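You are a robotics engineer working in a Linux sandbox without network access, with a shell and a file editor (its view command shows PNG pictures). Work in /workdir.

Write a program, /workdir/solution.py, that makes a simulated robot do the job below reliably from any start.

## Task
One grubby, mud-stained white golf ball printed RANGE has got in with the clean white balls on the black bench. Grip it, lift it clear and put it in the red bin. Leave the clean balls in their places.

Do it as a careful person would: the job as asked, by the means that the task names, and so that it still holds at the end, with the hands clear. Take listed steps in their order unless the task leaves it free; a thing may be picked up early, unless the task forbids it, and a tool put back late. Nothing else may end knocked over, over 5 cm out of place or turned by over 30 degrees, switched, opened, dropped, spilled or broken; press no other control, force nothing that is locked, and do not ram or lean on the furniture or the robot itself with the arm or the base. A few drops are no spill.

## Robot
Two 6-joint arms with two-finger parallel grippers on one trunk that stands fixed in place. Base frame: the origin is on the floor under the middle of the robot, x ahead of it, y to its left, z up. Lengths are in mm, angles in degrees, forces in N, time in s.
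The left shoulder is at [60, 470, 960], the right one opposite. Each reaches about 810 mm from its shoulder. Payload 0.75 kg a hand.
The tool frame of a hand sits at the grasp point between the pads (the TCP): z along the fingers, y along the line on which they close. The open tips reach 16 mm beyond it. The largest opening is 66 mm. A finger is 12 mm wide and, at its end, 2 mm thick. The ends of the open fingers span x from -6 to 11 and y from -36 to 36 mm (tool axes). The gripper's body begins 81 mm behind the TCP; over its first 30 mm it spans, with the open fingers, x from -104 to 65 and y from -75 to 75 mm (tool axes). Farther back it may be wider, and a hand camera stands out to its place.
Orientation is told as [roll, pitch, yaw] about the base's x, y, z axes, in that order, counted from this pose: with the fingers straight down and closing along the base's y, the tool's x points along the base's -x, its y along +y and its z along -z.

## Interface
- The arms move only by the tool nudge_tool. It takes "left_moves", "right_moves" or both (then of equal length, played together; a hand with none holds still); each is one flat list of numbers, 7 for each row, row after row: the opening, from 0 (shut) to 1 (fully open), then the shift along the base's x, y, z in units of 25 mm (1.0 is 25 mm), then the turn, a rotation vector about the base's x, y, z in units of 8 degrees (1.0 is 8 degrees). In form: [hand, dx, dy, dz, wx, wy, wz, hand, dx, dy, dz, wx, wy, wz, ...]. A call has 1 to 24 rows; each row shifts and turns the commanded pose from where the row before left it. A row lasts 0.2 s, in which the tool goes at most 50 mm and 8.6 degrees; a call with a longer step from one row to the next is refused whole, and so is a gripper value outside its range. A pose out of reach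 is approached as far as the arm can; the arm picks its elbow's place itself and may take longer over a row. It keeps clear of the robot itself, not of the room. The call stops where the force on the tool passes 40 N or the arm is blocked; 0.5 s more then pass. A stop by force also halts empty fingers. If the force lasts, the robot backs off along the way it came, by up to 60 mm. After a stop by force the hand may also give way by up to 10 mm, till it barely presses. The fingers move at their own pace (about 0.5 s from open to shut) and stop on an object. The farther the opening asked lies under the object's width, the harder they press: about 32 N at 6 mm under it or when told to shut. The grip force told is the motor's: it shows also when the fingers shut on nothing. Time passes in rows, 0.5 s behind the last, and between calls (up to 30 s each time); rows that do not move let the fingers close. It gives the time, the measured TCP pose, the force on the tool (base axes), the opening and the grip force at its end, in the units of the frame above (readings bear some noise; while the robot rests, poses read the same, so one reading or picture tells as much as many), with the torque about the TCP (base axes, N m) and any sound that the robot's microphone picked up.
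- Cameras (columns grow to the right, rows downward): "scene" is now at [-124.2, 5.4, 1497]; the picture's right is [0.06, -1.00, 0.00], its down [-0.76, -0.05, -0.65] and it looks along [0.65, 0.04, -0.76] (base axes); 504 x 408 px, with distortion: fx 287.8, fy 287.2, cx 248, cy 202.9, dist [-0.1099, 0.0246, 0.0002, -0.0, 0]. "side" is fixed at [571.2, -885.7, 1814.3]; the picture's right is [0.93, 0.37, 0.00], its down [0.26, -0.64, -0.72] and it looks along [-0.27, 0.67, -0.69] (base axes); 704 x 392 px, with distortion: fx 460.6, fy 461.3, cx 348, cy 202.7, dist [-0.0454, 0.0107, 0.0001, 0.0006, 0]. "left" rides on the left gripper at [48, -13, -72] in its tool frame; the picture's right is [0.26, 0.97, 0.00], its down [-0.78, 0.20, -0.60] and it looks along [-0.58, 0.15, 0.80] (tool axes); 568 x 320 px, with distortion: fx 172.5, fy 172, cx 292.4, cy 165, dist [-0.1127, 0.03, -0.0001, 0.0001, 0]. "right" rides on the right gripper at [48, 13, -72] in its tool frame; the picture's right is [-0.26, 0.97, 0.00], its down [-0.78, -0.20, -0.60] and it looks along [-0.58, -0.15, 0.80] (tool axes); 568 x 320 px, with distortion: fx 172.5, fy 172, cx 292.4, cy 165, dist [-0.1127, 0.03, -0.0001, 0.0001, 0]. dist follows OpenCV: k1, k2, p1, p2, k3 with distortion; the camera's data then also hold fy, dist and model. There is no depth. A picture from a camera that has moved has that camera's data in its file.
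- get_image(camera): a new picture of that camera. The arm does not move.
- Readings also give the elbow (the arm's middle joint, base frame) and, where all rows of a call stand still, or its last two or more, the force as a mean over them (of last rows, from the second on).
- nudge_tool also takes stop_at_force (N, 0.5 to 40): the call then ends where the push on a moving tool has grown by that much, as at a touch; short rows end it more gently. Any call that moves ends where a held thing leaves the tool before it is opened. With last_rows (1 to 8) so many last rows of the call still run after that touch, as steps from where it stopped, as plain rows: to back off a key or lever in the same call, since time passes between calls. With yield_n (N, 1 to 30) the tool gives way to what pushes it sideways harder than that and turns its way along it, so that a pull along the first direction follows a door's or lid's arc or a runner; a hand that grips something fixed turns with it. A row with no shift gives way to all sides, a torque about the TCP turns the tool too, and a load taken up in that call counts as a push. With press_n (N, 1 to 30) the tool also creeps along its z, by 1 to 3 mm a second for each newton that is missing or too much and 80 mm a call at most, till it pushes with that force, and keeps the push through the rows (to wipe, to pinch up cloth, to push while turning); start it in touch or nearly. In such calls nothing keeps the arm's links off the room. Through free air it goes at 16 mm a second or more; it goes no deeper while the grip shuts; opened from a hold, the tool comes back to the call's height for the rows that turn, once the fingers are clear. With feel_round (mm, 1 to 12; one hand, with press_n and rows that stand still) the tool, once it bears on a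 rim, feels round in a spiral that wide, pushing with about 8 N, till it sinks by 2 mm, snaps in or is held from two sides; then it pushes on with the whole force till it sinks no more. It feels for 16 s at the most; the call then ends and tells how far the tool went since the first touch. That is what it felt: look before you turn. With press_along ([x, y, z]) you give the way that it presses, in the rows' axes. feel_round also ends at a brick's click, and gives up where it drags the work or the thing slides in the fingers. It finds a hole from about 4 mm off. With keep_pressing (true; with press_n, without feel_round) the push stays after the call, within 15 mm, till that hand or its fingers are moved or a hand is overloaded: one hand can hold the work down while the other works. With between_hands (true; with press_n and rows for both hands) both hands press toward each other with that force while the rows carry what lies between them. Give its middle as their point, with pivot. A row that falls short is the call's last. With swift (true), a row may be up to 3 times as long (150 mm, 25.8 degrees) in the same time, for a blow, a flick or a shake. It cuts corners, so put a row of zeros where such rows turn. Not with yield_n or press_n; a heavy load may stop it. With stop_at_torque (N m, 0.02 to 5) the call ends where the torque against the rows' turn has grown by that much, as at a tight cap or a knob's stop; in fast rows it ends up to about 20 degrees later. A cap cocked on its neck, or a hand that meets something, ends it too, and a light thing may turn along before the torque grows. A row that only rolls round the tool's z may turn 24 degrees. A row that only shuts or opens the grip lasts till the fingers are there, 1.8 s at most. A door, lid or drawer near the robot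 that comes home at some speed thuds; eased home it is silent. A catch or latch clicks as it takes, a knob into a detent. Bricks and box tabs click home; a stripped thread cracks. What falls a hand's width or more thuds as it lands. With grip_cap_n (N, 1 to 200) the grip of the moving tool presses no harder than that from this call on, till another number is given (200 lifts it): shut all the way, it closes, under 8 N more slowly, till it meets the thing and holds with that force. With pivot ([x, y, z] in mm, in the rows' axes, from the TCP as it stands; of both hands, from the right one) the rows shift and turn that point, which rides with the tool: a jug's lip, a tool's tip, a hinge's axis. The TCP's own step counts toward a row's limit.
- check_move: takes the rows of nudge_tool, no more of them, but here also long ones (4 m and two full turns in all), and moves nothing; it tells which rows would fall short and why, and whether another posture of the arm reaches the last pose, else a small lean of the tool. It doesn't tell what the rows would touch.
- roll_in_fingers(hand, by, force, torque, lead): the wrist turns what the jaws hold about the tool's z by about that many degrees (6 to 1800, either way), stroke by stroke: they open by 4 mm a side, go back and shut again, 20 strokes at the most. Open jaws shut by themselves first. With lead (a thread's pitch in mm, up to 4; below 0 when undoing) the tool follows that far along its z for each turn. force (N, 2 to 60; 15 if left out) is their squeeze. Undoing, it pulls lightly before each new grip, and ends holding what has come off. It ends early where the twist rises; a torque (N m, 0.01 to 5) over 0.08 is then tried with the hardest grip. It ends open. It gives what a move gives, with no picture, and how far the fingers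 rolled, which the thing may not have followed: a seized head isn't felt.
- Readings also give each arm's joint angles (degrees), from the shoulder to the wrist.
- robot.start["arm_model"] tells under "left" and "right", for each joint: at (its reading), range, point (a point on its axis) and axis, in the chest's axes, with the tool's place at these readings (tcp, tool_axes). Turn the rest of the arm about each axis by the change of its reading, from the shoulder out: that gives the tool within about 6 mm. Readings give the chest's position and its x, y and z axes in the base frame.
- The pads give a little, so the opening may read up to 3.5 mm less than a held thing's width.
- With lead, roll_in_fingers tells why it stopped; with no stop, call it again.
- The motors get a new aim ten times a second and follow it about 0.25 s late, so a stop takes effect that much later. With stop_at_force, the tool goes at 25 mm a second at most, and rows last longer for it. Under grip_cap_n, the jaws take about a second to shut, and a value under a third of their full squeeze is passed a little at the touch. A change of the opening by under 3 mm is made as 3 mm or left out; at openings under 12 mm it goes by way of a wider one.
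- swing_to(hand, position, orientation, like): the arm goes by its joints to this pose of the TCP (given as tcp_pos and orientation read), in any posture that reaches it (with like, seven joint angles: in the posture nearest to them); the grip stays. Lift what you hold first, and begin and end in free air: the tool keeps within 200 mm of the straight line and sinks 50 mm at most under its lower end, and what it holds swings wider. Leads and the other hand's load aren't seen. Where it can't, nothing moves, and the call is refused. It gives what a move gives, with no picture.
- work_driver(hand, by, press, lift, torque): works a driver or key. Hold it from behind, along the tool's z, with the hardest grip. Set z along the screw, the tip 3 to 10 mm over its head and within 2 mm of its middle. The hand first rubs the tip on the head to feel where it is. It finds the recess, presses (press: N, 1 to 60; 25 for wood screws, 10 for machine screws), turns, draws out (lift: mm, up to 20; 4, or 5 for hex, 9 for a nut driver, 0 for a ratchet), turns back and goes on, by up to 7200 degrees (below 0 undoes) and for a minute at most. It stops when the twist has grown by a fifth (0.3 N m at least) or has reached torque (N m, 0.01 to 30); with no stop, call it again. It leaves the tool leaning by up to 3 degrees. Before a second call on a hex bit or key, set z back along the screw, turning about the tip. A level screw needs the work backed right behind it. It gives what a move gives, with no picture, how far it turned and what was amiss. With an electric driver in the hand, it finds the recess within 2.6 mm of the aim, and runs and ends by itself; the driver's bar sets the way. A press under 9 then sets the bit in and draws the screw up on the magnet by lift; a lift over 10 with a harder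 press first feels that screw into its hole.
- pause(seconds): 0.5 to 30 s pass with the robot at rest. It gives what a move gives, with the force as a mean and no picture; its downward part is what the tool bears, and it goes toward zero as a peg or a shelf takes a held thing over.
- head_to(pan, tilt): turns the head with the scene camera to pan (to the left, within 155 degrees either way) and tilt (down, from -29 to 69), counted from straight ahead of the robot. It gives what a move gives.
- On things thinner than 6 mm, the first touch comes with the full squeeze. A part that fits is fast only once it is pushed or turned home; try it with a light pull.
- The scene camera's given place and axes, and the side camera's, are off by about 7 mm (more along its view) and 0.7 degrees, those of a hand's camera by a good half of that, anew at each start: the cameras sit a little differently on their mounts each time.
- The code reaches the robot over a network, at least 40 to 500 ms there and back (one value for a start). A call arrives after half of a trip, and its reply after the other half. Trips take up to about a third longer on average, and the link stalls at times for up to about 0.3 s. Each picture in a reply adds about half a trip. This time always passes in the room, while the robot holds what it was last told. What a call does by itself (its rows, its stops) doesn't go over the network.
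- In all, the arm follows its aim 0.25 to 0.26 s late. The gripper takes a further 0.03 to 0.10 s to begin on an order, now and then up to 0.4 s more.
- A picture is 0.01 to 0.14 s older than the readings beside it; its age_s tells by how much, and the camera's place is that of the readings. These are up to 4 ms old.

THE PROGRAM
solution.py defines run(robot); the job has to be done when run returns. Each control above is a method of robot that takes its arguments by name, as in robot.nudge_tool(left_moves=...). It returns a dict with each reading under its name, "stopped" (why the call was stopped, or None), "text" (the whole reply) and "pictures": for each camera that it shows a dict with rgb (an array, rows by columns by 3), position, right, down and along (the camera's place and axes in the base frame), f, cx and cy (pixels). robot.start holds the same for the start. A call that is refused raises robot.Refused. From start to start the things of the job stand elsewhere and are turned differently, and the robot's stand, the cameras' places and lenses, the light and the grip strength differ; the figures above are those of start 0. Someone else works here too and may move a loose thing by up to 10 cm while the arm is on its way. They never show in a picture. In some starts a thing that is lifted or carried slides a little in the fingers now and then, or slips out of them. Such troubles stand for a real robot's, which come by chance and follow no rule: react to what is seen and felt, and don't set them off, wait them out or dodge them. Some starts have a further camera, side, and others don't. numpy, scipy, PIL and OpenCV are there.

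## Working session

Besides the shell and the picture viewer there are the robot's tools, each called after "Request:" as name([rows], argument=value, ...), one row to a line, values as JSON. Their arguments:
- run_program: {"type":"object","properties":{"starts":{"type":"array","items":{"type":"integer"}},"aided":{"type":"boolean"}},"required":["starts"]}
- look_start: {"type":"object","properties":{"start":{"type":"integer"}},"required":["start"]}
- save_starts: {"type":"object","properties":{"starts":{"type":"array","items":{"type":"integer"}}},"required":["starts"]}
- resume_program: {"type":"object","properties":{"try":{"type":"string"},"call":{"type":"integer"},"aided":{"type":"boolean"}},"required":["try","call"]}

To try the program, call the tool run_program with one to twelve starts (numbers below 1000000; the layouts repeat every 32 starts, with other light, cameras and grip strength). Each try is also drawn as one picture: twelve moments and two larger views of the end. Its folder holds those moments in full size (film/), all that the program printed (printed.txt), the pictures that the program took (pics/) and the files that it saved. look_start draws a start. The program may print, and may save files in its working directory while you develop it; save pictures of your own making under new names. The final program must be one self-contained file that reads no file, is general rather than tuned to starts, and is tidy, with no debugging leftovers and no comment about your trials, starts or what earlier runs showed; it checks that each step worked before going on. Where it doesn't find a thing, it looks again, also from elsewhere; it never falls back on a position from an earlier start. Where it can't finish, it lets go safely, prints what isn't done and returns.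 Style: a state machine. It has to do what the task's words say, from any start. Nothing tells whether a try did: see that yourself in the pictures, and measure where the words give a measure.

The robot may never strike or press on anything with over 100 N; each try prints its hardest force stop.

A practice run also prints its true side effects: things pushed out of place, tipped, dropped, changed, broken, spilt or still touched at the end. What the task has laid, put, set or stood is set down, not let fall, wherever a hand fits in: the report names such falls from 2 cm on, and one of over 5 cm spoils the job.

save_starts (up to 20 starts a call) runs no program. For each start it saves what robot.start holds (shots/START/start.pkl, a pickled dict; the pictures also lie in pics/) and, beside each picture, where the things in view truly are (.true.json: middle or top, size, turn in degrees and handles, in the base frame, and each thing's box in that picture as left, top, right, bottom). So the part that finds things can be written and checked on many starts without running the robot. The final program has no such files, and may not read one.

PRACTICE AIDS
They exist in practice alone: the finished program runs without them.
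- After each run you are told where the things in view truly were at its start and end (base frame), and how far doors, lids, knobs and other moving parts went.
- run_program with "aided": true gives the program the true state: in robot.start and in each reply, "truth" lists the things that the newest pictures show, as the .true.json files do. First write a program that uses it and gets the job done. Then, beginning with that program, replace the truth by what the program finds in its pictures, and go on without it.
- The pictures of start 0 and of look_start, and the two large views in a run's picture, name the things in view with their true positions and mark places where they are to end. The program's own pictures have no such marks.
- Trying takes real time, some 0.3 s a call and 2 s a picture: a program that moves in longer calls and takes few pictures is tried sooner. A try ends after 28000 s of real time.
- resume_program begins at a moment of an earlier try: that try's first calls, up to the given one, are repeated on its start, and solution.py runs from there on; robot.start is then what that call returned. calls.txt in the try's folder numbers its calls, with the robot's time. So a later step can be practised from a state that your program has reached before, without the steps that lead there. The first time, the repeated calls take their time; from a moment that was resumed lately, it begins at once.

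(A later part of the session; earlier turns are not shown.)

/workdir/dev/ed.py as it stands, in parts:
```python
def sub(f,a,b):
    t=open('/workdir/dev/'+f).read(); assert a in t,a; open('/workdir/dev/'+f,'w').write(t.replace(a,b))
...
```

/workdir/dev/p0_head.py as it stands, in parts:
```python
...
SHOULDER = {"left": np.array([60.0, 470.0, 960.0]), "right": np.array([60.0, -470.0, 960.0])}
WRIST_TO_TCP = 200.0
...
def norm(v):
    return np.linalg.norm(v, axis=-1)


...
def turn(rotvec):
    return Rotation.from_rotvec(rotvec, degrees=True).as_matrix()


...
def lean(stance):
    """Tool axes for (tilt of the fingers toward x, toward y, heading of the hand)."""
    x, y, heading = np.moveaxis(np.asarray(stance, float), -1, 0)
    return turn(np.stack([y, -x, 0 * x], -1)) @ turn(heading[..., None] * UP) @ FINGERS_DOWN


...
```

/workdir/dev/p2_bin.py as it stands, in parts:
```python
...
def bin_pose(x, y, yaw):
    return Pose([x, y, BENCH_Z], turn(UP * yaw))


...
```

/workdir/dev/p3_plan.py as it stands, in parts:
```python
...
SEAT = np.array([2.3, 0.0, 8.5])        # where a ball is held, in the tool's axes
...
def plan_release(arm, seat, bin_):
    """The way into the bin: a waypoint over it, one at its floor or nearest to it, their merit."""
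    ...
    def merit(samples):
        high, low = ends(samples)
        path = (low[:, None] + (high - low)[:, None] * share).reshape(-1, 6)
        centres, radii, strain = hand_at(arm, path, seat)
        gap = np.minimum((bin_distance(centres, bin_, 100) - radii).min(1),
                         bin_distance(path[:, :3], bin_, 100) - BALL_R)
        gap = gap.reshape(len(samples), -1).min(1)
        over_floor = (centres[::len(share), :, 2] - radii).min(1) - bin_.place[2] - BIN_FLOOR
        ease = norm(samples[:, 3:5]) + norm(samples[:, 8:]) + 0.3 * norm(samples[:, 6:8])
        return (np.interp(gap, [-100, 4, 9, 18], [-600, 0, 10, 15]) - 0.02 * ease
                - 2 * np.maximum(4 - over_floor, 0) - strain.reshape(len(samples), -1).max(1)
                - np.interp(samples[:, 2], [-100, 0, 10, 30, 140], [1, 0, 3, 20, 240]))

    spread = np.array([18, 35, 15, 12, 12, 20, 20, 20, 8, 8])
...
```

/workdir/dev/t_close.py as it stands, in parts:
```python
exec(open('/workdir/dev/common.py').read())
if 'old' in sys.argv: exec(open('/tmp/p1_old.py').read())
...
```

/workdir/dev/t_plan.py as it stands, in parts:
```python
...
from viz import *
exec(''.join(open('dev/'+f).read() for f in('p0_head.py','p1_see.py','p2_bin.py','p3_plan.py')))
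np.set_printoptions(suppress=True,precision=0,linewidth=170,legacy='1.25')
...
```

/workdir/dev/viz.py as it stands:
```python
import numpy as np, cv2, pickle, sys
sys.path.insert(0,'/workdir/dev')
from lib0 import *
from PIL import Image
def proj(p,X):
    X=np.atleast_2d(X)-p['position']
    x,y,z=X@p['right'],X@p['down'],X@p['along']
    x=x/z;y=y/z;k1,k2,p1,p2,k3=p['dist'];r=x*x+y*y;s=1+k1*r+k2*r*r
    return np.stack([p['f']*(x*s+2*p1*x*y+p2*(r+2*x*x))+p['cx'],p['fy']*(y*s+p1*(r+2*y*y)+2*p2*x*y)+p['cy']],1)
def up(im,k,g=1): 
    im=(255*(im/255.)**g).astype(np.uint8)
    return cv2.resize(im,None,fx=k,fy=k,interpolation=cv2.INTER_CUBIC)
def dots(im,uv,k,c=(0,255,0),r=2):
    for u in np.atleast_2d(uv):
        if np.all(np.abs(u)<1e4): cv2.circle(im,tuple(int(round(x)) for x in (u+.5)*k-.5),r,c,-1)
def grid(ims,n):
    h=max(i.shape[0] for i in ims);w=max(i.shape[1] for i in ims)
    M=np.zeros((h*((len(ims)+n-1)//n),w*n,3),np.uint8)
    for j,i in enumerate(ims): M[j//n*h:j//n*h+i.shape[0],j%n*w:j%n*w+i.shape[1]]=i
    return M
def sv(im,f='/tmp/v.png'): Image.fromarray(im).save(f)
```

```bash
cd /workdir && for s in 13 45 77; do echo == $s; sed -n '/STATE carry/,$p' runs/009_start$s/out.txt | cut -c1-230; done; ls runs/009_start13
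```

```text
== 13
STATE carry
#59 l t 105.30 [ 459.6 204.1 1121.3 8.3 -5.5 -33.6] err [-1.5 -1.5 5.5 -1.1 -0.8 -0.6] F [-4.2 2.1 0.1] w 40.8 
#60 pic scene (golf b [ 460. 206. 1126.] 154.00) (reject [647. 70. 962.] 90.00)
find_bin 0.90 0.77 0.88 [659.8 70.9 900. ]
#61 pic left (golf b [ 460. 206. 1126.] 154.00) (reject [647. 70. 962.] 90.00)
ball_near (([4.7 0.1 7.3] [ 0.4 -0.4 -0.3] 0.67 0.22 93.85))
#62 pic left (golf b [ 460. 207. 1126.] 154.00) (reject [647. 70. 962.] 90.00)
refine_bin 0.97 0.99 [-12.5 -8.4 3. 1.7 0.4 -2. ]
refine_bin 0.68 0.61 [-11.7 2.2 1.9 2.8 0.3 -0.7]
sight_bin (0.95 0.41) [647.4 62.5 903. ] [ 1.7 0.4 -2. ]
release [ 678.7 36.7 1081.3 56.6 -37.6 -73.8] [673.5 35.3 942.2 41.6 -31.7 -73.8] -14.62
#63 l t 113.90 [ 678.7 36.7 1081.3 56.6 -37.6 -73.8] err [ -0.8 3.4 -11.4 -0.9 0.5 -0. ] F [-25.5 20.2 -5.6] w 40.8 
#64 pic scene (golf b [ 680. 40. 1064.] 127.00) (reject [647. 70. 962.] 90.00)
find_bin 0.97 0.95 0.90 [655.5 68.3 900. ]
#65 pic left (golf b [ 680. 40. 1064.] 127.00) (reject [647. 70. 962.] 90.00)
refine_bin 1.00 0.83 [ 1. 3.6 1.9 1.4 -0.9 -0.9]
sight_bin (0.83) [648.4 66.1 904.9] [ 3.1 -0.5 -2.8]
STATE lower
#66 l t 116.80 [ 678.8 40. 1056. 53.7 -36.4 -73.8] err [-0.4 -1.3 1.9 0.2 -0.4 -0.5] F [-28. 22.1 -7.1] w 40.8 
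#67 l t 118.40 [ 678.3 39.9 1043.8 52.4 -35.9 -73.8] err [ 0.7 -1.2 7.2 0.7 -0.7 -0. ] F [-1.5 -0.4 4.5] w 40.8 
#68 l t 120.00 [ 678. 39.8 1037.1 51.6 -35.6 -73.8] err [ 0.1 -0.3 1.8 -0.1 -0.2 0. ] F [ 0.6 -1.9 4.1] w 40.8 
#69 l t 121.50 [ 677.6 39.7 1024.9 50.3 -35.1 -73.8] err [ 0.3 1.3 -7.2 -0.5 0.7 -0. ] F [-20.6 14.9 -3.4] w 40.8 
#70 l t 123.10 [ 676.8 39.5 1003.8 48. -34.2 -73.8] err [-1.2 -0.4 2. -0. -0. -0. ] F [-15.2 10.2 0.3] w 40.8 
#71 l t 124.70 [676.3 39.3 991.7 46.7 -33.7 -73.8] err [-0.3 1.9 0.6 0. -0. 0.1] F [ 6.2 -5.4 5.9] w 40.8 
#72 l t 126.30 [675.8 39.2 978.3 45.3 -33.1 -73.8] err [0.7 2. 0.9 0.5 0.3 0.1] F [ 3.5 -1.9 5.1] w 40.8 
#73 l t 127.90 [675.3 39.1 965.3 43.9 -32.6 -73.8] err [-0.1 -1.2 -3.4 -0.4 0.3 -0. ] F [-10.8 6.9 1.2] w 40.8 
#74 l t 129.50 [674.6 38.9 947.8 42. -31.8 -73.8] err [-1.2 -1.8 3. 0.2 -0.4 -0.2] F [ 4.4 -4.3 5.2] w 40.8 
#75 l t 130.80 [674.5 38.9 944.1 41.6 -31.7 -73.8] err [-1.4 -0.1 -2.4 -0.4 -0.2 -0.1] F [-24.8 16.4 -2. ] w 40.8 
#76 pic scene (golf b [674. 40. 936.] 127.00) (reject [647. 70. 962.] 90.00)
find_bin 0.94 0.81 0.81 [657.2 67. 900. ]
STATE release
#77 l open 52.00 [674.8 38.8 941. 41.3 -31.8 -73.8] F [-7.2 4.1 1.2] w 52.1 0.4 
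STATE verify
#78 l t 135.10 [674.9 39. 955. 42.7 -32.1 -73.8] err [ 0.8 2.2 -23.7 -1.1 1.2 0.3] F [ 32.1 -22.7 1.5] w 51.8 
#79 l t 136.70 [674.5 38.9 945.3 41.7 -31.7 -73.8] err [0.4 0.9 5. 0. 0.2 0. ] F [-15.2 10.6 -6.1] w 51.8 
STOP stopped in row 3 (left hand): the force on the tool passed its limit at 40 N (the readings are from after the stop); the commanded pose is now the mea
#81 l open 52.00 [675.6 38.6 953.9 42.6 -31.9 -74. ] F [-25.9 18.3 -2.6] w 51.8 0.1 
#81 l t 139.80 [675.3 39.1 964.4 43.8 -32.5 -73.8] err [ 0.4 -0.5 -10.5 -1.2 0.6 -0.1] F [-25.9 18.3 -2.6] w 51.8 
#82 l t 141.40 [675.4 39.1 967.9 44.1 -32.7 -73.8] err [ 0.8 0.7 -28.7 -1.6 1.1 0.2] F [ 32.1 -22.3 0. ] w 51.8 
#83 l t 143.00 [674.8 38.9 953.2 42.6 -32. -73.8] err [ 0.9 1.2 -5.8 -0.1 0.6 0.3] F [-3.8 2.8 -8.5] w 51.8 
#84 l t 144.60 [675.2 39. 961.5 43.4 -32.4 -73.8] err [ 2. -1.8 5.5 0.2 -0.4 -0.1] F [ 26.6 -18.2 1. ] w 51.8 
STOP stopped in row 4 (left hand): the force on the tool passed its limit at 40 N (the readings are from after the stop); the commanded pose is now the mea
#86 l open 52.00 [675.9 37.8 981.7 45.4 -33.3 -73.9] F [-25.2 17.8 -3.1] w 51.8 0.0 
#86 l t 147.70 [675.9 39.2 981. 45.6 -33.2 -73.8] err [-0. -1.4 0.7 -0.2 -0.1 -0.1] F [-25.2 17.8 -3.1] w 51.8 
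#87 l t 149.20 [676.1 39.3 985.9 46.1 -33.4 -73.8] err [ 1.2 0.9 -7.2 -0.4 0.6 0.1] F [-0.9 1.2 0.8] w 51.8 
#88 l t 150.60 [676.1 39.3 985.9 46.1 -33.4 -73.8] err [ 1.1 0.5 -13.8 -0.6 0.6 0.2] F [ 26.5 -17.4 2. ] w 51.8 
STOP stopped in row 4 (left hand): the force on the tool passed its limit at 40 N (the readings are from after the stop); the commanded pose is now the mea
#90 l open 52.00 [675.8 38.7 975.3 45.3 -33.3 -74.1] F [-12.2 10.3 -3.9] w 51.8 0.1 
#90 l t 154.00 [676.1 39.3 985.9 46.1 -33.4 -73.8] err [ -0.3 -0.6 -10.6 -0.8 0.2 -0.2] F [-12.2 10.3 -3.9] w 51.8 
#91 l t 155.60 [676.1 39.3 985.9 46.1 -33.4 -73.8] err [ 1.7 -0.1 7. 0.4 -0.3 0.1] F [13.2 -7.9 6.4] w 51.8 
#92 pic left (golf b [678. 50. 925.] 114.00) (reject [647. 70. 962.] 90.00)
ball_near (([ 53.4 -27.4 36. ] [ 4.3 10.2 5.6] 0.64 0.08 102.50))
#93 l t 158.90 [ 678.1 39.3 1006.9 48. -34.4 -73.8] err [ 0.2 -1.2 -15. -0.8 0.7 -0.2] F [-16. 11.7 -6.8] w 51.8 
#94 l t 160.50 [ 678.1 39.3 1005.9 47.9 -34.3 -73.8] err [ 0.1 -1.5 -14.8 -0.9 0.4 0. ] F [ 7.4 -6.4 -4.8] w 51.8 
#95 l t 162.10 [ 678.1 39.3 1005. 47.8 -34.3 -73.8] err [ 1.2 0.6 -3. -0.1 0.6 0.2] F [ 20. -14.3 -1.7] w 51.8 
STOP stopped in row 2 (left hand): the force on the tool passed its limit at 40 N (the readings are from after the stop); the commanded pose is now the mea
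#97 l open 52.00 [ 679. 40.1 1009.4 48.3 -34.2 -73.6] F [-12.7 9.7 -1.4] w 51.8 0.1 
#97 l t 165.00 [ 678.3 39.4 1016. 49.1 -34.7 -73.8] err [ 0.7 0.7 -6.7 -0.8 0.5 0.2] F [-12.7 9.7 -1.4] w 51.8 
#98 l t 166.60 [ 678.5 39.5 1023.4 49.9 -35.1 -73.8] err [ 1.9 -0.4 -5.3 -0.4 0.3 -0.1] F [-20. 15.1 -6. ] w 51.8 
STOP stopped in row 4 (left hand): the force on the tool passed its limit at 40 N (the readings are from after the stop); the commanded pose is now the mea
#100 l open 52.00 [ 680.8 39.7 1012. 49.6 -34.4 -73.9] F [-20.8 15.2 -5.6] w 51.8 0.2 
#100 l t 169.90 [ 678.7 39.6 1032.1 50.9 -35.4 -73.8] err [ 2.1 0.1 -20.1 -1.2 1.1 -0.1] F [-20.8 15.2 -5.6] w 51.8 
#101 l t 171.50 [ 678.5 39.6 1026. 50.2 -35.2 -73.8] err [ 1.8 -0.2 -11.2 -0.6 0.6 0.1] F [-8.9 6.2 -5.7] w 51.8 
#102 l t 173.20 [ 678.6 39.6 1028.9 50.5 -35.3 -73.8] err [ 2.1 -0.5 -10.4 -0.7 0.6 0.1] F [ 26.2 -18.2 1.1] w 51.8 
#103 l t 175.20 [ 678.7 39.7 1032.6 50.9 -35.4 -73.8] err [ 2.6 -0.5 -23. -1.1 0.9 -0. ] F [ 32.5 -22.9 3.8] w 51.8 
#104 l t 176.80 [ 678.5 39.5 1023.6 49.9 -35.1 -73.8] err [-0.2 -0.5 -4.7 -0.4 0.8 0.1] F [-0.7 2. -7.9] w 51.8 
#105 l t 178.40 [ 678.7 39.7 1032.9 51. -35.5 -73.8] err [ 0.2 -2.3 4. -0. -0.5 0.3] F [ 28.4 -21.1 1.9] w 51.8 
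#106 l t 180.50 [ 679.1 39.9 1050.8 53. -36.2 -73.8] err [ 2.3 -0.5 -20.8 -1.1 1. -0.1] F [ 32.9 -24.2 4.8] w 51.8 
#107 l t 182.20 [ 679.8 40.3 1083.3 56.6 -37.6 -73.8] err [ 2.4 0.4 -8.7 -0.6 0.5 -0. ] F [ 1.8 -0.7 -7.4] w 51.8 
#108 l t 186.80 [ 300. 470. 1160. 10. 0. 0.] err [ 0.8 -0.2 44.8 1.5 2.2 0.5] F [ 2.4 -1.7 -7.1] w 51.8 
#109 l t 188.40 [ 300. 470. 1160. 10. 0. 0.] err [-2.2 -0.4 1.7 0.7 0.4 0.2] F [11. -1.5 10.6] w 51.8 
#110 pic scene (golf b [678. 50. 925.] 114.00) (reject [647. 70. 962.] 90.00)
find_bin 0.90 0.78 0.88 [658.5 71. 900. ]
STATE finish
== 45
STATE carry
#47 l t 81.70 [ 460.4 205.2 1121.3 8.3 -5.5 -33.5] err [-1. -1.3 4.4 -1.1 -0.4 -0.6] F [-20.6 14. -17.4] w 41.0 
#48 pic scene (golf b [ 461. 208. 1125.] 158.00) (reject [647. 70. 962.] 90.00)
find_bin 0.91 0.84 0.83 [661.8 70.1 900. ]
#49 pic left (golf b [ 461. 208. 1125.] 158.00) (reject [647. 70. 962.] 90.00)
ball_near (([ 4. -0. 9.] [-0.1 -0.1 -0.1] 0.72 0.21 92.33))
#50 pic left (golf b [ 461. 208. 1125.] 158.00) (reject [647. 70. 962.] 90.00)
refine_bin 0.94 0.93 [-16.8 -5.5 2.3 2.4 0.3 -2. ]
refine_bin 0.70 0.52 [-10.2 3. -3. 2.3 -7.8 -0.7]
sight_bin (0.88 0.37) [647.8 64.7 902.3] [ 2.4 0.3 -2. ]
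release [ 679.9 34. 1081.3 54.2 -41.1 -73.2] [674.5 37.8 938.6 41.4 -30.1 -73.2] -11.73
#51 l t 89.50 [ 679.9 34. 1081.3 54.2 -41.1 -73.2] err [ 0.4 2.3 -10. -1.2 0.5 -0.2] F [-26.8 18.9 -6.9] w 41.0 
#52 pic scene (golf b [ 682. 35. 1064.] 128.00) (reject [647. 70. 962.] 90.00)
find_bin 0.97 0.92 0.84 [658. 67.7 900. ]
#53 pic left (golf b [ 682. 35. 1064.] 128.00) (reject [647. 70. 962.] 90.00)
refine_bin 0.99 0.80 [-1.2 3.8 2.5 1.4 -0.4 -0.7]
sight_bin (0.79) [646.7 68.5 904.8] [ 3.8 -0.1 -2.7]
STATE lower
#54 l t 91.90 [ 677.8 38.5 1057.5 51.8 -39.1 -73.2] err [ 2.9 -2.6 -15.9 -0.3 0.7 0.2] F [ 22.7 -14.7 4.5] w 41.0 
#55 l t 93.40 [ 676.6 39.3 1027.8 49.1 -36.8 -73.2] err [ -1.3 -2.1 -13.4 -1. 0.3 -0.4] F [13. -8.4 -3.4] w 41.0 
#56 l t 94.80 [ 675.6 40. 1000.4 46.7 -34.7 -73.2] err [-1.9 1.4 8. 0.2 -0.3 -0.2] F [-11.3 6.3 -7.9] w 41.0 
#57 l t 96.30 [675.4 40.2 994.3 46.1 -34.2 -73.2] err [-0.8 2.1 14.5 1.1 -0.4 0.4] F [0.9 1.3 1.4] w 41.0 
#58 l t 97.70 [675.4 40.2 994.7 46.2 -34.2 -73.2] err [-0.4 0.4 10.5 0.7 -0.6 -0.2] F [-24.2 16.9 -2.9] w 41.0 
#59 l t 99.20 [675.3 40.2 991.1 45.9 -33.9 -73.2] err [-0.3 -0.5 0.6 -0.1 -0.3 -0. ] F [-11.4 7.2 1.7] w 41.0 
#60 l t 100.60 [674.7 40.6 977.7 44.7 -32.9 -73.2] err [-0.8 -0.3 -2.8 -0.5 -0. 0.1] F [-29. 19.7 -4.4] w 41.0 
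#61 l t 102.20 [674.1 41. 960.9 43.2 -31.6 -73.2] err [1.2 1.8 0. 0.4 0.5 0.1] F [-29.4 19.9 -3.4] w 41.0 
#62 l t 103.60 [673.6 41.4 946.9 41.9 -30.5 -73.2] err [ 0.2 -0.1 0.5 0.1 -0.1 0.1] F [-17.2 12.8 -0.7] w 41.0 
#63 l t 104.90 [673.4 41.6 941.1 41.4 -30.1 -73.2] err [-0.2 0.2 1. 0.1 -0.2 0. ] F [-18.4 13.7 0.1] w 41.0 
#64 pic scene (golf b [674. 42. 937.] 130.00) (reject [647. 70. 962.] 90.00)
find_bin 0.96 0.82 0.68 [658.6 65.9 900. ]
STATE release
#65 l open 52.00 [673.4 41.9 942.2 41.5 -30. -73.3] F [-26.8 19.9 -1.9] w 52.1 0.0 
STATE verify
#66 l t 108.70 [673.9 41.2 956.2 42.7 -31.3 -73.2] err [ 0.4 -1. -12.2 -0.9 0.7 0.1] F [ 5.4 -3.4 1. ] w 52.1 
#67 l t 110.20 [674. 41.1 958. 42.9 -31.4 -73.2] err [ -0.7 -1.7 -19.3 -1.4 0.6 -0.5] F [ 30.4 -21.7 -2. ] w 52.1 
STOP stopped in row 2 (left hand): the force on the tool passed its limit at 40 N (the readings are from after the stop); the commanded pose is now the mea
#69 l open 52.00 [673.4 40.6 941.6 41.7 -30.6 -73.3] F [-19.6 13.8 -3.5] w 52.1 0.0 
#69 l t 112.80 [673.8 41.3 952.8 42.4 -31. -73.2] err [ -0.4 -0.7 -11.1 -0.8 0.4 -0. ] F [-19.6 13.8 -3.5] w 52.1 
#70 l t 114.20 [673.9 41.2 955.7 42.7 -31.2 -73.2] err [ 0.1 -1.6 -12.1 -0.8 0.2 -0.1] F [-0.5 -0.3 -3.1] w 52.1 
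STOP stopped in row 4 (left hand): the force on the tool passed its limit at 40 N (the readings are from after the stop); the commanded pose is now the mea
#72 l open 52.00 [674.8 42.1 945.2 42.4 -30.4 -73.1] F [-18.1 13.4 -2.9] w 52.1 0.0 
#72 l t 117.30 [674. 41.1 957.6 42.9 -31.4 -73.2] err [ 0.8 1. -12.4 -0.5 0.9 0.1] F [-18.1 13.4 -2.9] w 52.1 
#73 l t 118.80 [674. 41.1 959.2 43. -31.5 -73.2] err [ 1.7 0.2 -12.9 -0.3 0.8 0.2] F [ 16.7 -11.5 -1.1] w 52.1 
STOP stopped in row 4 (left hand): the force on the tool passed its limit at 40 N (the readings are from after the stop); the commanded pose is now the mea
#75 l open 52.00 [673. 39.9 953.5 42.2 -31.4 -73.3] F [-21.2 13.8 -3.6] w 52.1 0.1 
#75 l t 121.90 [674.1 41.1 960.4 43.1 -31.6 -73.2] err [-1.1 -1.2 -6.9 -0.9 0.1 -0.1] F [-21.2 13.8 -3.6] w 52.1 
#76 l t 123.40 [674.4 40.9 967.5 43.7 -32.1 -73.2] err [ 0.7 -0.8 -13.4 -0.7 0.6 0.1] F [12.6 -8.5 -0.1] w 52.1 
STOP stopped in row 4 (left hand): the force on the tool passed its limit at 40 N (the readings are from after the stop); the commanded pose is now the mea
#78 l open 52.00 [675.1 40.2 959.7 43.4 -31.7 -73.2] F [-13.6 8.8 -1.3] w 52.1 0.1 
#78 l t 126.90 [674.4 40.9 968.1 43.8 -32.2 -73.2] err [ 0.7 -0.6 -8.4 -0.4 0.5 0. ] F [-13.6 8.8 -1.3] w 52.1 
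#79 l t 128.30 [674.6 40.7 973.8 44.3 -32.6 -73.2] err [ 0.3 -0.7 -19.9 -1. 0.8 0. ] F [ 16.8 -12.9 -1.2] w 52.1 
#80 l t 129.80 [674.4 40.9 968. 43.8 -32.2 -73.2] err [-0.1 -0.5 -8.2 -0.5 0.4 0. ] F [-2.8 1.8 -8.2] w 52.1 
#81 l t 131.20 [674.6 40.7 973.8 44.3 -32.6 -73.2] err [ 0.5 -0.9 -0.9 -0.3 0. -0.1] F [ 16.3 -13.2 -4.4] w 52.1 
STOP stopped in row 4 (left hand): the force on the tool passed its limit at 40 N (the readings are from after the stop); the commanded pose is now the mea
#83 l open 52.00 [675.5 40.4 986.7 45.3 -33.3 -73.2] F [-18.6 13.2 -4.2] w 52.1 0.0 
#83 l t 134.20 [675. 40.4 983.9 45.2 -33.4 -73.2] err [ 0.5 -0. 2.8 0. 0.1 0. ] F [-18.6 13.2 -4.2] w 52.1 
#84 pic left (golf b [681. 49. 925.] 127.00) (reject [647. 70. 962.] 90.00)
ball_near (([ 47. -20.4 38.9] [6.5 7. 5.4] 0.64 0.13 69.00))
#85 l t 137.00 [ 675.9 40. 1000.7 46.5 -34.5 -73.2] err [ 1.1 -1.1 -9.6 -0.4 0.3 0.1] F [ 19.6 -14.4 2.5] w 52.1 
#86 l t 138.50 [ 676.1 39.9 1005.2 46.9 -34.8 -73.2] err [ 1.3 -0.9 -13.4 -0.8 0.6 0.1] F [-4.6 2.9 -8.3] w 52.1 
STOP stopped in row 4 (left hand): the force on the tool passed its limit at 40 N (the readings are from after the stop); the commanded pose is now the mea
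#88 l open 52.00 [ 676.9 39.7 1005.9 47.1 -34.7 -73.3] F [-0.3 0.5 1.9] w 52.1 0.1 
#88 l t 141.40 [ 676.1 39.9 1005.9 47. -34.9 -73.2] err [ 0.8 -0.2 -0.1 0. 0.1 -0.1] F [-0.3 0.5 1.9] w 52.1 
#89 l t 142.90 [ 676.6 39.5 1019.9 48.3 -36. -73.2] err [ 1.6 -1. -11.6 -0.7 0.7 -0. ] F [ 21.3 -14.5 3.8] w 52.1 
#90 l t 144.30 [ 676.7 39.4 1022.3 48.5 -36.2 -73.2] err [ 0.9 -1.2 -14.9 -1. 0.6 0.1] F [ 26.5 -18.4 0. ] w 52.1 
STOP stopped in row 2 (left hand): the force on the tool passed its limit at 40 N (the readings are from after the stop); the commanded pose is now the mea
#92 l open 52.00 [ 677.2 38.9 1014. 47.9 -35.8 -73.3] F [-21.1 14.7 -4.2] w 52.1 0.1 
#92 l t 147.00 [ 676.6 39.5 1021.5 48.4 -36.1 -73.2] err [ 0.6 -0.6 -7.5 -0.5 0.3 -0.1] F [-21.1 14.7 -4.2] w 52.1 
#93 l t 148.50 [ 676.9 39.3 1028. 49. -36.6 -73.2] err [ 1. -1.4 -11.8 -0.6 0.4 0. ] F [ 3.4 -3.1 -1.3] w 52.1 
#94 l t 149.90 [ 676.9 39.2 1030.3 49.3 -36.8 -73.2] err [ 1.8 0.3 -13.6 -0.6 1. 0.3] F [ 7.9 -4.9 -4.5] w 52.1 
STOP stopped in row 4 (left hand): the force on the tool passed its limit at 40 N (the readings are from after the stop); the commanded pose is now the mea
#96 l open 52.00 [ 677.8 38.4 1031.3 49.4 -37.1 -73.4] F [-17.8 12.3 -5.5] w 52.1 0.0 
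#96 l t 153.10 [ 677. 39.2 1030.8 49.3 -36.9 -73.2] err [ 0.8 -0.8 0.5 0.1 -0.2 -0.1] F [-17.8 12.3 -5.5] w 52.1 
#97 l t 154.50 [ 677.5 38.8 1045.3 50.6 -38. -73.2] err [ 1.1 -1.4 -8.9 -0.6 0.3 -0.1] F [13. -9.6 1.3] w 52.1 
STOP stopped in row 4 (left hand): the force on the tool passed its limit at 40 N (the readings are from after the stop); the commanded pose is now the mea
#99 l open 52.00 [ 679.9 38.5 1038.8 50.8 -37.6 -72.9] F [-18.2 13. -5.4] w 52.1 0.0 
#99 l t 157.80 [ 677.6 38.7 1050.5 51.1 -38.4 -73.2] err [ 2.3 -0.1 -11.6 -0.3 0.9 0.3] F [-18.2 13. -5.4] w 52.1 
#100 l t 159.30 [ 677.7 38.6 1052.9 51.3 -38.6 -73.2] err [ 1.9 -2.1 -17.4 -0.8 0.4 -0. ] F [ 25.7 -18.7 3.7] w 52.1 
#101 l t 160.70 [ 677.6 38.7 1049.7 51. -38.4 -73.2] err [ 1.7 0. -12. -0.6 0.9 0.3] F [ 1.6 0. -7.9] w 52.1 
#102 l t 162.20 [ 677.7 38.7 1051.8 51.2 -38.5 -73.2] err [ 0.1 -1. -0.5 -0.4 -0. -0.1] F [ 5.4 -4.2 -7.3] w 52.1 
#103 l t 163.60 [ 678.1 38.3 1065.3 52.5 -39.6 -73.2] err [ 1. 0.6 -0.8 0.1 0.5 0.2] F [ 2.8 -1.1 -6.3] w 52.1 
#104 l t 165.10 [ 678.6 37.9 1078.5 53.7 -40.7 -73.2] err [ 0.7 -1.4 1.9 0.1 -0.4 -0.1] F [ 13.6 -10.6 -2.3] w 52.1 
STOP stopped in row 3 (left hand): the force on the tool passed its limit at 40 N (the readings are from after the stop); the commanded pose is now the mea
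#106 l open 52.00 [ 677.8 37.1 1088.4 54.2 -41.6 -73.5] F [-8.6 6.5 -4.8] w 52.1 0.1 
#106 l t 168.10 [ 678.8 37.8 1083.8 54.2 -41.1 -73.2] err [-1. -0.7 4.6 0. -0.5 -0.2] F [-8.6 6.5 -4.8] w 52.1 
#107 l t 172.50 [ 300. 470. 1160. 10. 0. 0.] err [ 3. 0.9 15.9 0.4 1. 0.1] F [ 7.6 -1.6 3.2] w 52.1 
#108 pic scene (golf b [681. 49. 925.] 127.00) (reject [647. 70. 962.] 90.00)
find_bin 0.91 0.84 0.83 [661.1 69.8 900. ]
STATE finish
== 77
STATE carry
#50 l t 86.70 [ 454.5 196.6 1121.3 8.2 -5.7 -34.7] err [-1.3 -2.2 1.6 -0.9 -0.8 -0.9] F [-20.2 13.3 -16.8] w 41.0 
#51 pic scene (golf b [ 455. 198. 1122.] 155.00) (reject [647. 70. 962.] 90.00)
find_bin 0.93 0.89 0.91 [633.9 71.1 900. ]
#52 pic left (golf b [ 455. 198. 1122.] 155.00) (reject [647. 70. 962.] 90.00)
ball_near (([3.8 0. 7.6] [-0.3 -0.5 -0. ] 0.76 0.22 86.27))
#53 pic left (golf b [ 455. 198. 1122.] 155.00) (reject [647. 70. 962.] 90.00)
refine_bin 0.89 0.99 [ 8. -7.9 -0.5 1.9 1.3 -1.5]
refine_bin 0.68 0.59 [2.5 3.2 1. 2.3 1.4 0.1]
sight_bin (0.87 0.40) [642.4 64. 899.5] [ 1.9 1.3 -1.5]
release [ 678.8 36.9 1081.3 59.4 -33.1 -73.1] [670.7 34.4 934.8 40.6 -29.7 -73.1] -5.61
#54 l t 94.40 [ 678.8 36.9 1081.3 59.4 -33.1 -73.1] err [ 1.2 1.6 -6.1 -0.6 0.4 0.3] F [-5.4 4.6 1.2] w 41.0 
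#55 pic scene (golf b [ 683. 38. 1069.] 129.00) (reject [647. 70. 962.] 90.00)
find_bin 0.94 0.95 0.91 [635.7 69.7 900. ]
#56 pic left (golf b [ 683. 38. 1069.] 129.00) (reject [647. 70. 962.] 90.00)
refine_bin 0.99 0.89 [ 1.4 1.5 3.3 2.1 -0.9 -0.9]
sight_bin (0.88) [643.8 65.5 902.8] [ 4. 0.4 -2.3]
STATE lower
#57 l t 96.80 [ 678.9 38. 1061.4 56.4 -32.5 -73.1] err [-1.6 -2.9 3. 0. -0.7 -0.6] F [-15.6 12.8 -2.6] w 41.0 
#58 l t 98.30 [ 678.3 37.8 1050.2 55. -32.3 -73.1] err [-0. 0.8 -2.4 -0.3 0.4 0.2] F [-28.1 21.3 -6.4] w 41.0 
#59 l t 99.70 [ 677.4 37.5 1033.9 52.9 -31.9 -73.1] err [ 0.5 0.2 3.1 0.6 -0.1 -0. ] F [-1. 0.3 4.7] w 41.0 
#60 l t 101.20 [ 676.8 37.3 1023. 51.5 -31.6 -73.1] err [-0.2 -0.3 -2.3 -0.4 -0.1 -0. ] F [-11.3 8. -0.6] w 41.0 
#61 l t 102.70 [ 675.9 37. 1006.7 49.4 -31.3 -73.1] err [-0.7 -0.6 4.1 0.6 -0.2 0.3] F [ 4.5 -3.3 4.8] w 41.0 
#62 l t 104.10 [675.4 36.9 996.8 48.1 -31. -73.1] err [-0.2 0.8 -4.2 -0.3 0.4 -0.3] F [-22.5 17.8 -1.8] w 41.0 
#63 l t 105.50 [674.4 36.5 978.6 45.8 -30.6 -73.1] err [-0.5 1.3 -0.6 -0.1 0.3 0.3] F [-30.1 20.5 -5.1] w 41.0 
#64 l t 107.00 [673.6 36.3 963.9 43.9 -30.3 -73.1] err [-0. -0.4 -0.1 -0.1 0. 0.1] F [-14.5 9.8 -0.2] w 41.0 
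#65 l t 108.50 [672.8 36. 949.9 42.2 -29.9 -73.1] err [ 0.7 0.1 2.8 0.2 -0.6 -0.2] F [-18.2 11.4 0.6] w 41.0 
#66 l t 109.90 [672.2 35.9 938.7 40.7 -29.7 -73.1] err [-0.6 0.3 -1.4 -0.2 0.3 -0.1] F [-2.9 1.5 2.8] w 41.0 
#67 pic scene (golf b [673. 37. 932.] 128.00) (reject [647. 70. 962.] 90.00)
find_bin 0.94 0.84 0.86 [631.5 92. 900. ]
STATE release
#68 l open 52.00 [671.7 36.1 936.8 40.5 -29.4 -73. ] F [-9.9 7.4 1.4] w 52.0 0.1 
STATE verify
#69 l t 113.80 [672.8 36.1 950.8 42.3 -30. -73.1] err [ 1.9 1.8 -13.4 -0.6 0.9 0.2] F [ 20.6 -13.6 2.9] w 52.0 
STOP stopped in row 4 (left hand): the force on the tool passed its limit at 40 N (the readings are from after the stop); the commanded pose is now the mea
#71 l open 52.00 [672.6 37.2 932.8 41.3 -28.8 -73.2] F [-16.4 12.8 -2.8] w 52.0 0.0 
#71 l t 117.40 [672.9 36.1 951.6 42.4 -30. -73.1] err [ -0.3 1.2 -18.8 -1.1 1.2 -0.2] F [-16.4 12.8 -2.8] w 52.0 
#72 l t 118.80 [672.6 36. 946.8 41.8 -29.9 -73.1] err [ 0.4 -1.7 -3. -0.3 -0.1 0.1] F [ 1.1 -1.6 -0.4] w 52.0 
STOP stopped in row 4 (left hand): the force on the tool passed its limit at 40 N (the readings are from after the stop); the commanded pose is now the mea
#74 l open 52.00 [673.9 37.4 935.8 41.8 -29. -72.9] F [-19.3 13.9 -4.6] w 52.0 0.0 
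#74 l t 121.80 [673.2 36.2 957.8 43.2 -30.1 -73.1] err [ 0.7 1.2 -22. -1.4 1.1 0.1] F [-19.3 13.9 -4.6] w 52.0 
#75 l t 123.30 [672.8 36. 949.9 42.2 -29.9 -73.1] err [ 0.3 -1. -9.6 -0.7 0.1 -0.2] F [-13.3 9.7 -5.1] w 52.0 
STOP stopped in row 4 (left hand): the force on the tool passed its limit at 40 N (the readings are from after the stop); the commanded pose is now the mea
#77 l open 52.00 [674.6 38.1 940.7 42.2 -28.9 -72.8] F [-19.3 14.6 -3.2] w 52.0 0.0 
#77 l t 126.30 [673. 36.1 954.3 42.7 -30. -73.1] err [ 1.6 2. -13.6 -0.5 1.1 0.3] F [-19.3 14.6 -3.2] w 52.0 
#78 l t 127.80 [673.1 36.1 954.9 42.8 -30.1 -73.1] err [ 1.1 0.8 -16.5 -0.8 0.9 0.1] F [ 27. -18.4 0. ] w 52.0 
#79 l t 129.20 [672.9 36.1 952.5 42.5 -30. -73.1] err [-0.4 -1.8 -6.3 -0.6 0.1 -0.1] F [-4.7 2.9 -7.6] w 52.0 
STOP stopped in row 3 (left hand): the force on the tool passed its limit at 40 N (the readings are from after the stop); the commanded pose is now the mea
#81 l open 52.00 [674.4 35.8 957.2 43.2 -30.1 -72.9] F [-13.5 9.8 -1.5] w 52.0 0.0 
#81 l t 132.10 [673.4 36.2 960.2 43.5 -30.2 -73.1] err [ 1. -0.4 -3. -0.3 0.1 0.2] F [-13.5 9.8 -1.5] w 52.0 
#82 l t 133.50 [674. 36.4 971.3 44.9 -30.4 -73.1] err [ 0.8 0.5 -27.1 -1.7 1. -0.1] F [ 17.7 -11.7 -4.5] w 52.0 
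#83 l t 135.00 [673.2 36.2 958.2 43.2 -30.1 -73.1] err [ 0.3 -0. -5.6 0.1 0.5 0.1] F [ 1.4 -1.4 -8.8] w 52.0 
#84 l t 136.40 [673.7 36.3 966.6 44.3 -30.3 -73.1] err [ 0.5 -1.2 4.2 0.1 -0.1 0.1] F [10.6 -6.5 -3.9] w 52.0 
STOP stopped in row 3 (left hand): the force on the tool passed its limit at 40 N (the readings are from after the stop); the commanded pose is now the mea
#86 l open 52.00 [674.7 35.8 983.2 45.5 -31. -73.3] F [-25.4 17.8 -3.4] w 52.0 0.1 
#86 l t 139.20 [674.6 36.6 982.1 46.3 -30.7 -73.1] err [ 0.2 -0.8 1.2 -0.8 -0.3 -0.2] F [-25.4 17.8 -3.4] w 52.0 
#87 pic left (golf b [678. 40. 925.] 130.00) (reject [647. 70. 962.] 90.00)
ball_near (([ 40.7 -23.5 35.9] [3.8 4.5 5.5] 0.76 0.07 56.76))
#88 l t 142.70 [675.5 36.2 997.2 47.4 -31.3 -73.3] err [ 1.7 0.4 -12.7 -0.8 0.6 0.2] F [-16.8 12.7 -6.4] w 52.0 
STOP stopped in row 4 (left hand): the force on the tool passed its limit at 40 N (the readings are from after the stop); the commanded pose is now the mea
#90 l open 52.00 [675.5 35.5 980.5 46.4 -30.3 -73.3] F [-16.8 13.7 -4.6] w 52.0 0.1 
#90 l t 146.00 [675.6 36.2 998.6 47.6 -31.3 -73.2] err [ -0. -0.7 -18.1 -1.2 1. -0. ] F [-16.8 13.7 -4.6] w 52.0 
#91 l t 147.40 [675.4 36.1 994.5 47. -31.2 -73.3] err [ 0.9 -1.6 -9.9 -0.2 0.4 0.2] F [ 24. -17.8 2.8] w 52.0 
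#92 l t 148.90 [675.6 36.2 998.6 47.6 -31.3 -73.2] err [ -0.1 -1.4 -10.3 -0.9 0.5 -0.1] F [-5.5 4.7 -7.8] w 52.0 
STOP stopped in row 4 (left hand): the force on the tool passed its limit at 40 N (the readings are from after the stop); the commanded pose is now the mea
#94 l open 52.00 [ 677.4 36. 1006. 48.3 -31.4 -73.2] F [-2. 1.8 0.2] w 52.0 0.0 
#94 l t 152.40 [ 675.8 36.3 1002.3 48.1 -31.4 -73.2] err [ 1.7 -0.3 3.7 0.2 0. 0.1] F [-2. 1.8 0.2] w 52.0 
STOP stopped in row 4 (left hand): the force on the tool passed its limit at 40 N (the readings are from after the stop); the commanded pose is now the mea
#96 l open 52.00 [678.4 36.6 993. 48.9 -30.4 -73.2] F [-19.6 15. -4.5] w 52.0 0.1 
#96 l t 155.40 [ 676.7 36.7 1020. 50.5 -31.8 -73.2] err [ 1.7 -0.1 -27. -1.6 1.3 0. ] F [-19.6 15. -4.5] w 52.0 
#97 l t 156.90 [ 676. 36.4 1007.2 48.8 -31.5 -73.2] err [ 0.7 -1.6 -13. -0.4 0.6 -0.2] F [-8. 3.9 -6.7] w 52.0 
#98 l t 158.30 [ 676.1 36.4 1008.2 48.9 -31.5 -73.2] err [ -0.3 -1.1 -13.5 -1.1 0.6 0.1] F [-1.7 0.6 -8. ] w 52.0 
#99 l t 159.80 [ 676.1 36.4 1008.7 49. -31.5 -73.2] err [ 1.4 0.1 -2. -0.2 0.4 -0.1] F [ 16. -12.7 -3.7] w 52.0 
STOP stopped in row 3 (left hand): the force on the tool passed its limit at 40 N (the readings are from after the stop); the commanded pose is now the mea
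#101 l open 52.00 [ 677.5 37. 1014.1 49.5 -31.5 -73.3] F [-16.3 13.3 -4.9] w 52.0 0.1 
#101 l t 162.60 [ 676.8 36.8 1020.8 50.6 -31.8 -73.2] err [ 0.7 0.2 -6.7 -1.1 0.2 -0.1] F [-16.3 13.3 -4.9] w 52.0 
#102 l t 164.00 [ 677.2 36.9 1028.1 51.6 -31.9 -73.2] err [ 2.3 -0.2 -14.6 -0.7 0.7 0.2] F [ 25.9 -19.3 3.8] w 52.0 
STOP stopped in row 4 (left hand): the force on the tool passed its limit at 40 N (the readings are from after the stop); the commanded pose is now the mea
#104 l open 52.00 [ 678.2 36.3 1018.6 50.9 -31.4 -73.5] F [-11.6 7.8 -3.2] w 52.0 0.1 
#104 l t 167.40 [ 677.1 36.9 1027.6 51.6 -31.9 -73.2] err [ 1.1 -0.6 -9. -0.7 0.6 -0.3] F [-11.6 7.8 -3.2] w 52.0 
#105 l t 168.90 [ 677.4 37.1 1032.7 52.3 -32. -73.2] err [ 1.8 -1. -12.3 -0.6 0.5 -0. ] F [ 24.3 -20.1 3.7] w 52.0 
STOP stopped in row 3 (left hand): the force on the tool passed its limit at 40 N (the readings are from after the stop); the commanded pose is now the mea
#107 l open 52.00 [ 678.6 36.5 1023.4 51.6 -31.5 -73.2] F [-21.6 16.6 -5.1] w 52.0 0.0 
#107 l t 171.80 [ 677.5 37.1 1034.4 52.5 -32. -73.2] err [ 1.1 -0.6 -11.1 -0.9 0.6 -0.1] F [-21.6 16.6 -5.1] w 52.0 
#108 l t 173.30 [ 677.7 37.2 1037.4 52.9 -32.1 -73.2] err [ 2.3 -1.2 -17.1 -0.9 0.4 -0.2] F [ 25.4 -19.9 4.2] w 52.0 
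STOP stopped in row 4 (left hand): the force on the tool passed its limit at 40 N (the readings are from after the stop); the commanded pose is now the mea
#110 l open 52.00 [ 678.3 37.4 1025.1 51.8 -31.4 -73.2] F [-16.9 12.7 -5.2] w 52.0 0.1 
#110 l t 176.60 [ 677.5 37.1 1034.4 52.5 -32. -73.2] err [ 0.8 0.3 -9.4 -0.7 0.6 0. ] F [-16.9 12.7 -5.2] w 52.0 
#111 l t 178.10 [ 677.8 37.2 1039.1 53.1 -32.1 -73.2] err [ 1.7 0.3 -8.8 -0.6 0.4 -0. ] F [-13. 11.1 -7.1] w 52.0 
#112 l t 179.50 [ 678.1 37.3 1044.5 53.9 -32.3 -73.1] err [ 1. -1.2 -9.2 -0.5 0.4 -0.1] F [-6.4 5.9 -8.2] w 52.0 
#113 l t 181.00 [ 678.3 37.5 1049.3 54.5 -32.3 -73.1] err [ 1.4 -1. -5. -0.3 0.3 0.1] F [ 3.6 -3. -4.8] w 52.0 
#114 l t 182.40 [ 678.8 37.7 1058.4 55.8 -32.5 -73.1] err [ 1. 0.3 0.1 0.2 -0.3 0. ] F [ 3.9 -1.8 -7.1] w 52.0 
#115 l t 184.00 [ 679.6 38.1 1072.5 57.7 -32.8 -73.1] err [-0.5 -0.2 7. 0.4 -0.1 -0.3] F [-6.5 6.7 -8.3] w 52.0 
#116 l t 185.20 [ 680.2 38.4 1084.6 59.4 -33.1 -73.1] err [-0.3 1. 2.5 -0.1 0.3 0.4] F [ 2.6 -1.9 -1.9] w 52.0 
#117 l t 189.70 [ 300. 470. 1160. 10. 0. 0.] err [ 0.9 0.3 25.3 1.2 1.8 0.5] F [ 2.4 -1.3 -7.3] w 52.0 
#118 pic scene (golf b [678. 40. 925.] 130.00) (reject [647. 70. 962.] 90.00)
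find_bin 0.94 0.97 0.91 [634.2 72.1 900. ]
STATE finish
calls.txt
film
film.png
log.pkl
out.txt
pics
printed.txt
solution.py
```

```bash
cd /workdir && cat dev/ed.py dev/common.py dev/sum.py && cat > dev/t_rel.py <<'E'
exec(open('dev/common.py').read())
import time
class A: 
    def __init__(s,side,tw=(0,0,0)): s.side=side; s.twist=np.array(tw,float)
def span(arm,w,seat):
    axes=lean(w[3:]); return norm(w[:3]-axes@seat-WRIST_TO_TCP*axes[:,2]@turn(arm.twist)-SHOULDER[arm.side])
import glob,json
np.set_printoptions(suppress=True,precision=1,linewidth=200)
for x,y,yaw in [(647,70,90),(647,70,270),(640,0,0),(600,100,45),(341,100,30),(500,192,120)]:
    for side in ('left','right'):
        a=A(side,(1.7,.4,-2) if side=='left' else (0,0,0)); t=time.time()
        h,l,m=plan_release(a,SEAT,bin_pose(x,y,yaw))
        print((x,y,yaw),side[0],h,l,'%.1f'%m,np.array([span(a,w,SEAT) for w in np.linspace(l,h,4)]),'%.1fs'%(time.time()-t))
E
python3 dev/t_rel.py
```

```text
def sub(f,a,b):
    t=open('/workdir/dev/'+f).read(); assert a in t,a; open('/workdir/dev/'+f,'w').write(t.replace(a,b))
def cut(f,a,b,new):
    t=open('/workdir/dev/'+f).read(); i=t.index(a); j=t.index(b,i) if b else len(t); open('/workdir/dev/'+f,'w').write(t[:i]+new+t[j:])
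import sys,json,time,glob; sys.path.insert(0,'/workdir/dev')
from viz import *
def note(*a): pass
exec(''.join(open(f).read() for f in sorted(glob.glob('/workdir/dev/p[0-5]_*.py'))))
np.set_printoptions(suppress=True,precision=1,linewidth=200,legacy='1.25')
def looks(run):
    L=pickle.load(open(f'/workdir/runs/{run}/log.pkl','rb'));n=0;state=None
    for tag,r in L:
        if tag=='note':
            if r.startswith('STATE'): state=r.split()[1]
        elif tag=='look':
            v=View(last['pictures'][r['side']]);v.pose=Pose(*r['cam'])
            yield dict(r,n=n,view=v,tool=Pose(*r['tool']),state=state,truth=last.get('truth'))
        elif tag!='start': n+=1;last=r
import sys,glob,re,os
for d in sorted(glob.glob(f'/workdir/runs/{sys.argv[1]}_*'),key=lambda d:int(d.split('start')[1])):
    t=open(d+'/out.txt').read();L=t.split('\n')
    st=''.join(l.split()[1][:3]+' ' for l in L if l.startswith('STATE')).replace('sur ins app gri lif cho','P').replace('car low rel ver fin','Q')
    g=[l.split()[-1] for l in L if l.startswith('grasp')];r=[l.split()[-1] for l in L if l.startswith('release')]
    bins=list(dict.fromkeys(re.findall(r'reject \[ ?([-\d]+)\. +([-\d]+)\. +\d+\.\] ([-\d]+)',t)))
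    sb=[re.search(r'\((.*?)\)',l).group(1) for l in L if l.startswith('sight_bin')]
    i=t.find('STATE release');z=re.findall(r'golf b \[[^\]]* (\d+)\.\]',t[:i].split('pic')[-1])[:1] if i>0 else ''
    print(d.split('start')[1],st,'g',*g,'r',*r,'sb',sb,'stops',t.count('STOP'),'z',*z,'mount',*[l.split()[-1] for l in L if l.startswith('mount')],'BIN '+str(bins) if len(bins)>1 else '','CRASH' if 'Traceback' in t else '')
(647, 70, 90) l [ 682.    44.7 1081.3   59.7  -31.7  -71. ] [675.6  45.3 936.2  42.3 -26.7 -71. ] -10.2 [597.  593.7 593.6 596.6] 2.4s
(647, 70, 90) r [ 681.7   91.7 1081.3   67.2   41.9   69. ] [676.6  96.6 960.6  47.9  34.7  69. ] -258.1 [670.1 663.4 659.4 658.2] 2.4s
(647, 70, 270) l [ 603.1   33.4 1081.3   44.6  -37.   -69.7] [630.5  33.3 935.3  27.8 -29.8 -69.7] -1.0 [596.2 582.8 573.1 567.3] 2.2s
(647, 70, 270) r [ 566.1   74.1 1081.3   54.6   40.3   10.4] [562.   85.9 978.7  53.4  27.8  10.4] -74.9 [596.5 592.6 590.7 590.7] 2.1s
(640, 0, 0) l [ 670.3    0.2 1081.3   52.1  -41.2   38.6] [673.9   1.5 956.2  41.9 -34.1  38.6] -121.0 [612.1 609.6 609.4 611.4] 2.0s
(640, 0, 0) r [ 678.3  -97.1 1081.3   34.9   57.3   72.3] [649.5 -80.5 967.3  20.6  45.7  72.3] -51.8 [595.8 593.5 593.3 595.4] 2.0s
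(600, 100, 45) l [ 620.3   67.  1081.3   32.4  -45.5 -105.9] [ 622.1   66.8  930.4   23.2  -33.2 -105.9] 9.4 [575.3 571.9 571.9 575.2] 2.1s
(600, 100, 45) r [ 621.1   -6.5 1081.3   31.7   61.9   -0. ] [628.3   8.1 984.8  25.4  56.3  -0. ] -207.1 [597.  592.7 589.9 588.4] 2.0s
(341, 100, 30) l [ 362.8  119.8 1081.3    7.7    4.4   34.3] [361.5 123.5 925.4   9.1   4.9  34.3] 13.7 [479.9 502.5 529.3 559.7] 2.0s
(341, 100, 30) r [ 400.1   68.9 1081.3   11.9   38.     0. ] [379.7  92.8 926.1  13.1  20.8   0. ] 9.1 [583.  578.6 578.8 583.3] 2.0s
(500, 192, 120) l [ 502.5  159.2 1081.3   21.5   -6.6  -56.2] [508.3 162.5 925.4   7.4  -7.3 -56.2] 13.3 [532.  536.9 546.4 559.9] 2.2s
(500, 192, 120) r [ 463.9   81.1 1081.3   50.2   48.8   64.3] [ 419.   162.3 1026.5    6.1   58.1   64.3] -199.6 [597.1 572.7 550.  529.2] 2.3s
```

```bash
cd /workdir && python3 - <<'E'
exec(open('dev/ed.py').read())
sub('p3_plan.py','''        ease = norm(samples[:, 3:5]) + norm(samples[:, 8:]) + 0.3 * norm(samples[:, 6:8])
        return (np.interp(gap, [-100, 4, 9, 18], [-600, 0, 10, 15]) - 0.02 * ease
                - 2 * np.maximum(4 - over_floor, 0) - strain.reshape(len(samples), -1).max(1)
''','''        ease = norm(samples[:, 3:5]) + norm(samples[:, 8:]) + 0.3 * norm(samples[:, 6:8])
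        strain = strain.reshape(len(samples), -1)
        return (np.interp(gap, [-100, 4, 9, 18], [-600, 0, 10, 15]) - 0.02 * ease
                - 2 * np.maximum(4 - over_floor, 0) - 0.6 * strain.max(1) - strain.mean(1)
''')
E
python3 dev/t_rel.py
```

```text
(647, 70, 90) l [ 672.8   26.2 1081.3   56.6  -37.8  -74.7] [677.6  35.5 942.7  40.3 -34.3 -74.7] -20.3 [597.  593.6 593.4 596.2] 2.1s
(647, 70, 90) r [ 563.8  -54.8 1081.3   42.2   52.9   22.9] [ 562.   115.  1042.4   40.9   54.4   22.9] -211.5 [601.3 566.4 535.3 508.8] 2.0s
(647, 70, 270) l [ 605.7   47.6 1081.3   56.2  -23.6  -70. ] [631.   37.2 935.3  28.2 -28.1 -70. ] -0.7 [596.8 580.7 569.4 562.5] 2.3s
(647, 70, 270) r [ 503.9   81.  1081.3   43.2   52.3   10.4] [562.   85.9 978.6  53.4  27.8  10.4] -74.3 [596.6 579.4 565.1 553.2] 2.4s
(640, 0, 0) l [ 641.4    3.3 1081.3   56.7  -37.6   29.7] [684.6   1.8 946.3  44.8 -33.2  29.7] -140.6 [614.7 602.1 592.6 586.3] 2.5s
(640, 0, 0) r [ 656.2  -92.9 1081.3   40.4   54.7   79.3] [644.1 -85.  963.4  17.7  46.1  79.3] -57.0 [596.  583.4 573.7 566.9] 2.5s
(600, 100, 45) l [ 631.6   70.1 1081.3   44.2  -47.  -103.8] [ 623.4   74.2  930.4   25.   -29.8 -103.8] 9.2 [573.6 562.2 554.9 551.7] 2.5s
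(600, 100, 45) r [ 558.7   24.8 1081.3   49.5   45.4   36.6] [ 557.5   78.9 1037.6   37.3   48.2   36.6] -188.5 [588.8 575.6 562.8 550.6] 2.5s
(341, 100, 30) l [ 315.    86.3 1081.3   -7.2   -7.8 -145.9] [ 317.4   82.   925.4   -7.3   -7.7 -145.9] 13.7 [482.7 501.7 525.2 552.6] 2.5s
(341, 100, 30) r [ 424.7   26.3 1081.3   17.    36.9    0.7] [384.7  91.2 925.4  17.   18.7   0.7] 8.6 [583.4 569.2 561.5 560.1] 2.4s
(500, 192, 120) l [ 510.9  164.8 1081.3   23.3   -5.4  -56.1] [511.1 164.2 925.4   7.2  -7.4 -56.1] 13.3 [533.6 538.2 547.2 560.1] 2.3s
(500, 192, 120) r [ 450.9   88.6 1081.3   38.7   53.6   46.5] [ 437.4  148.  1022.1   28.4   42.5   46.5] -160.4 [596.1 574.  553.3 534.2] 2.1s
```

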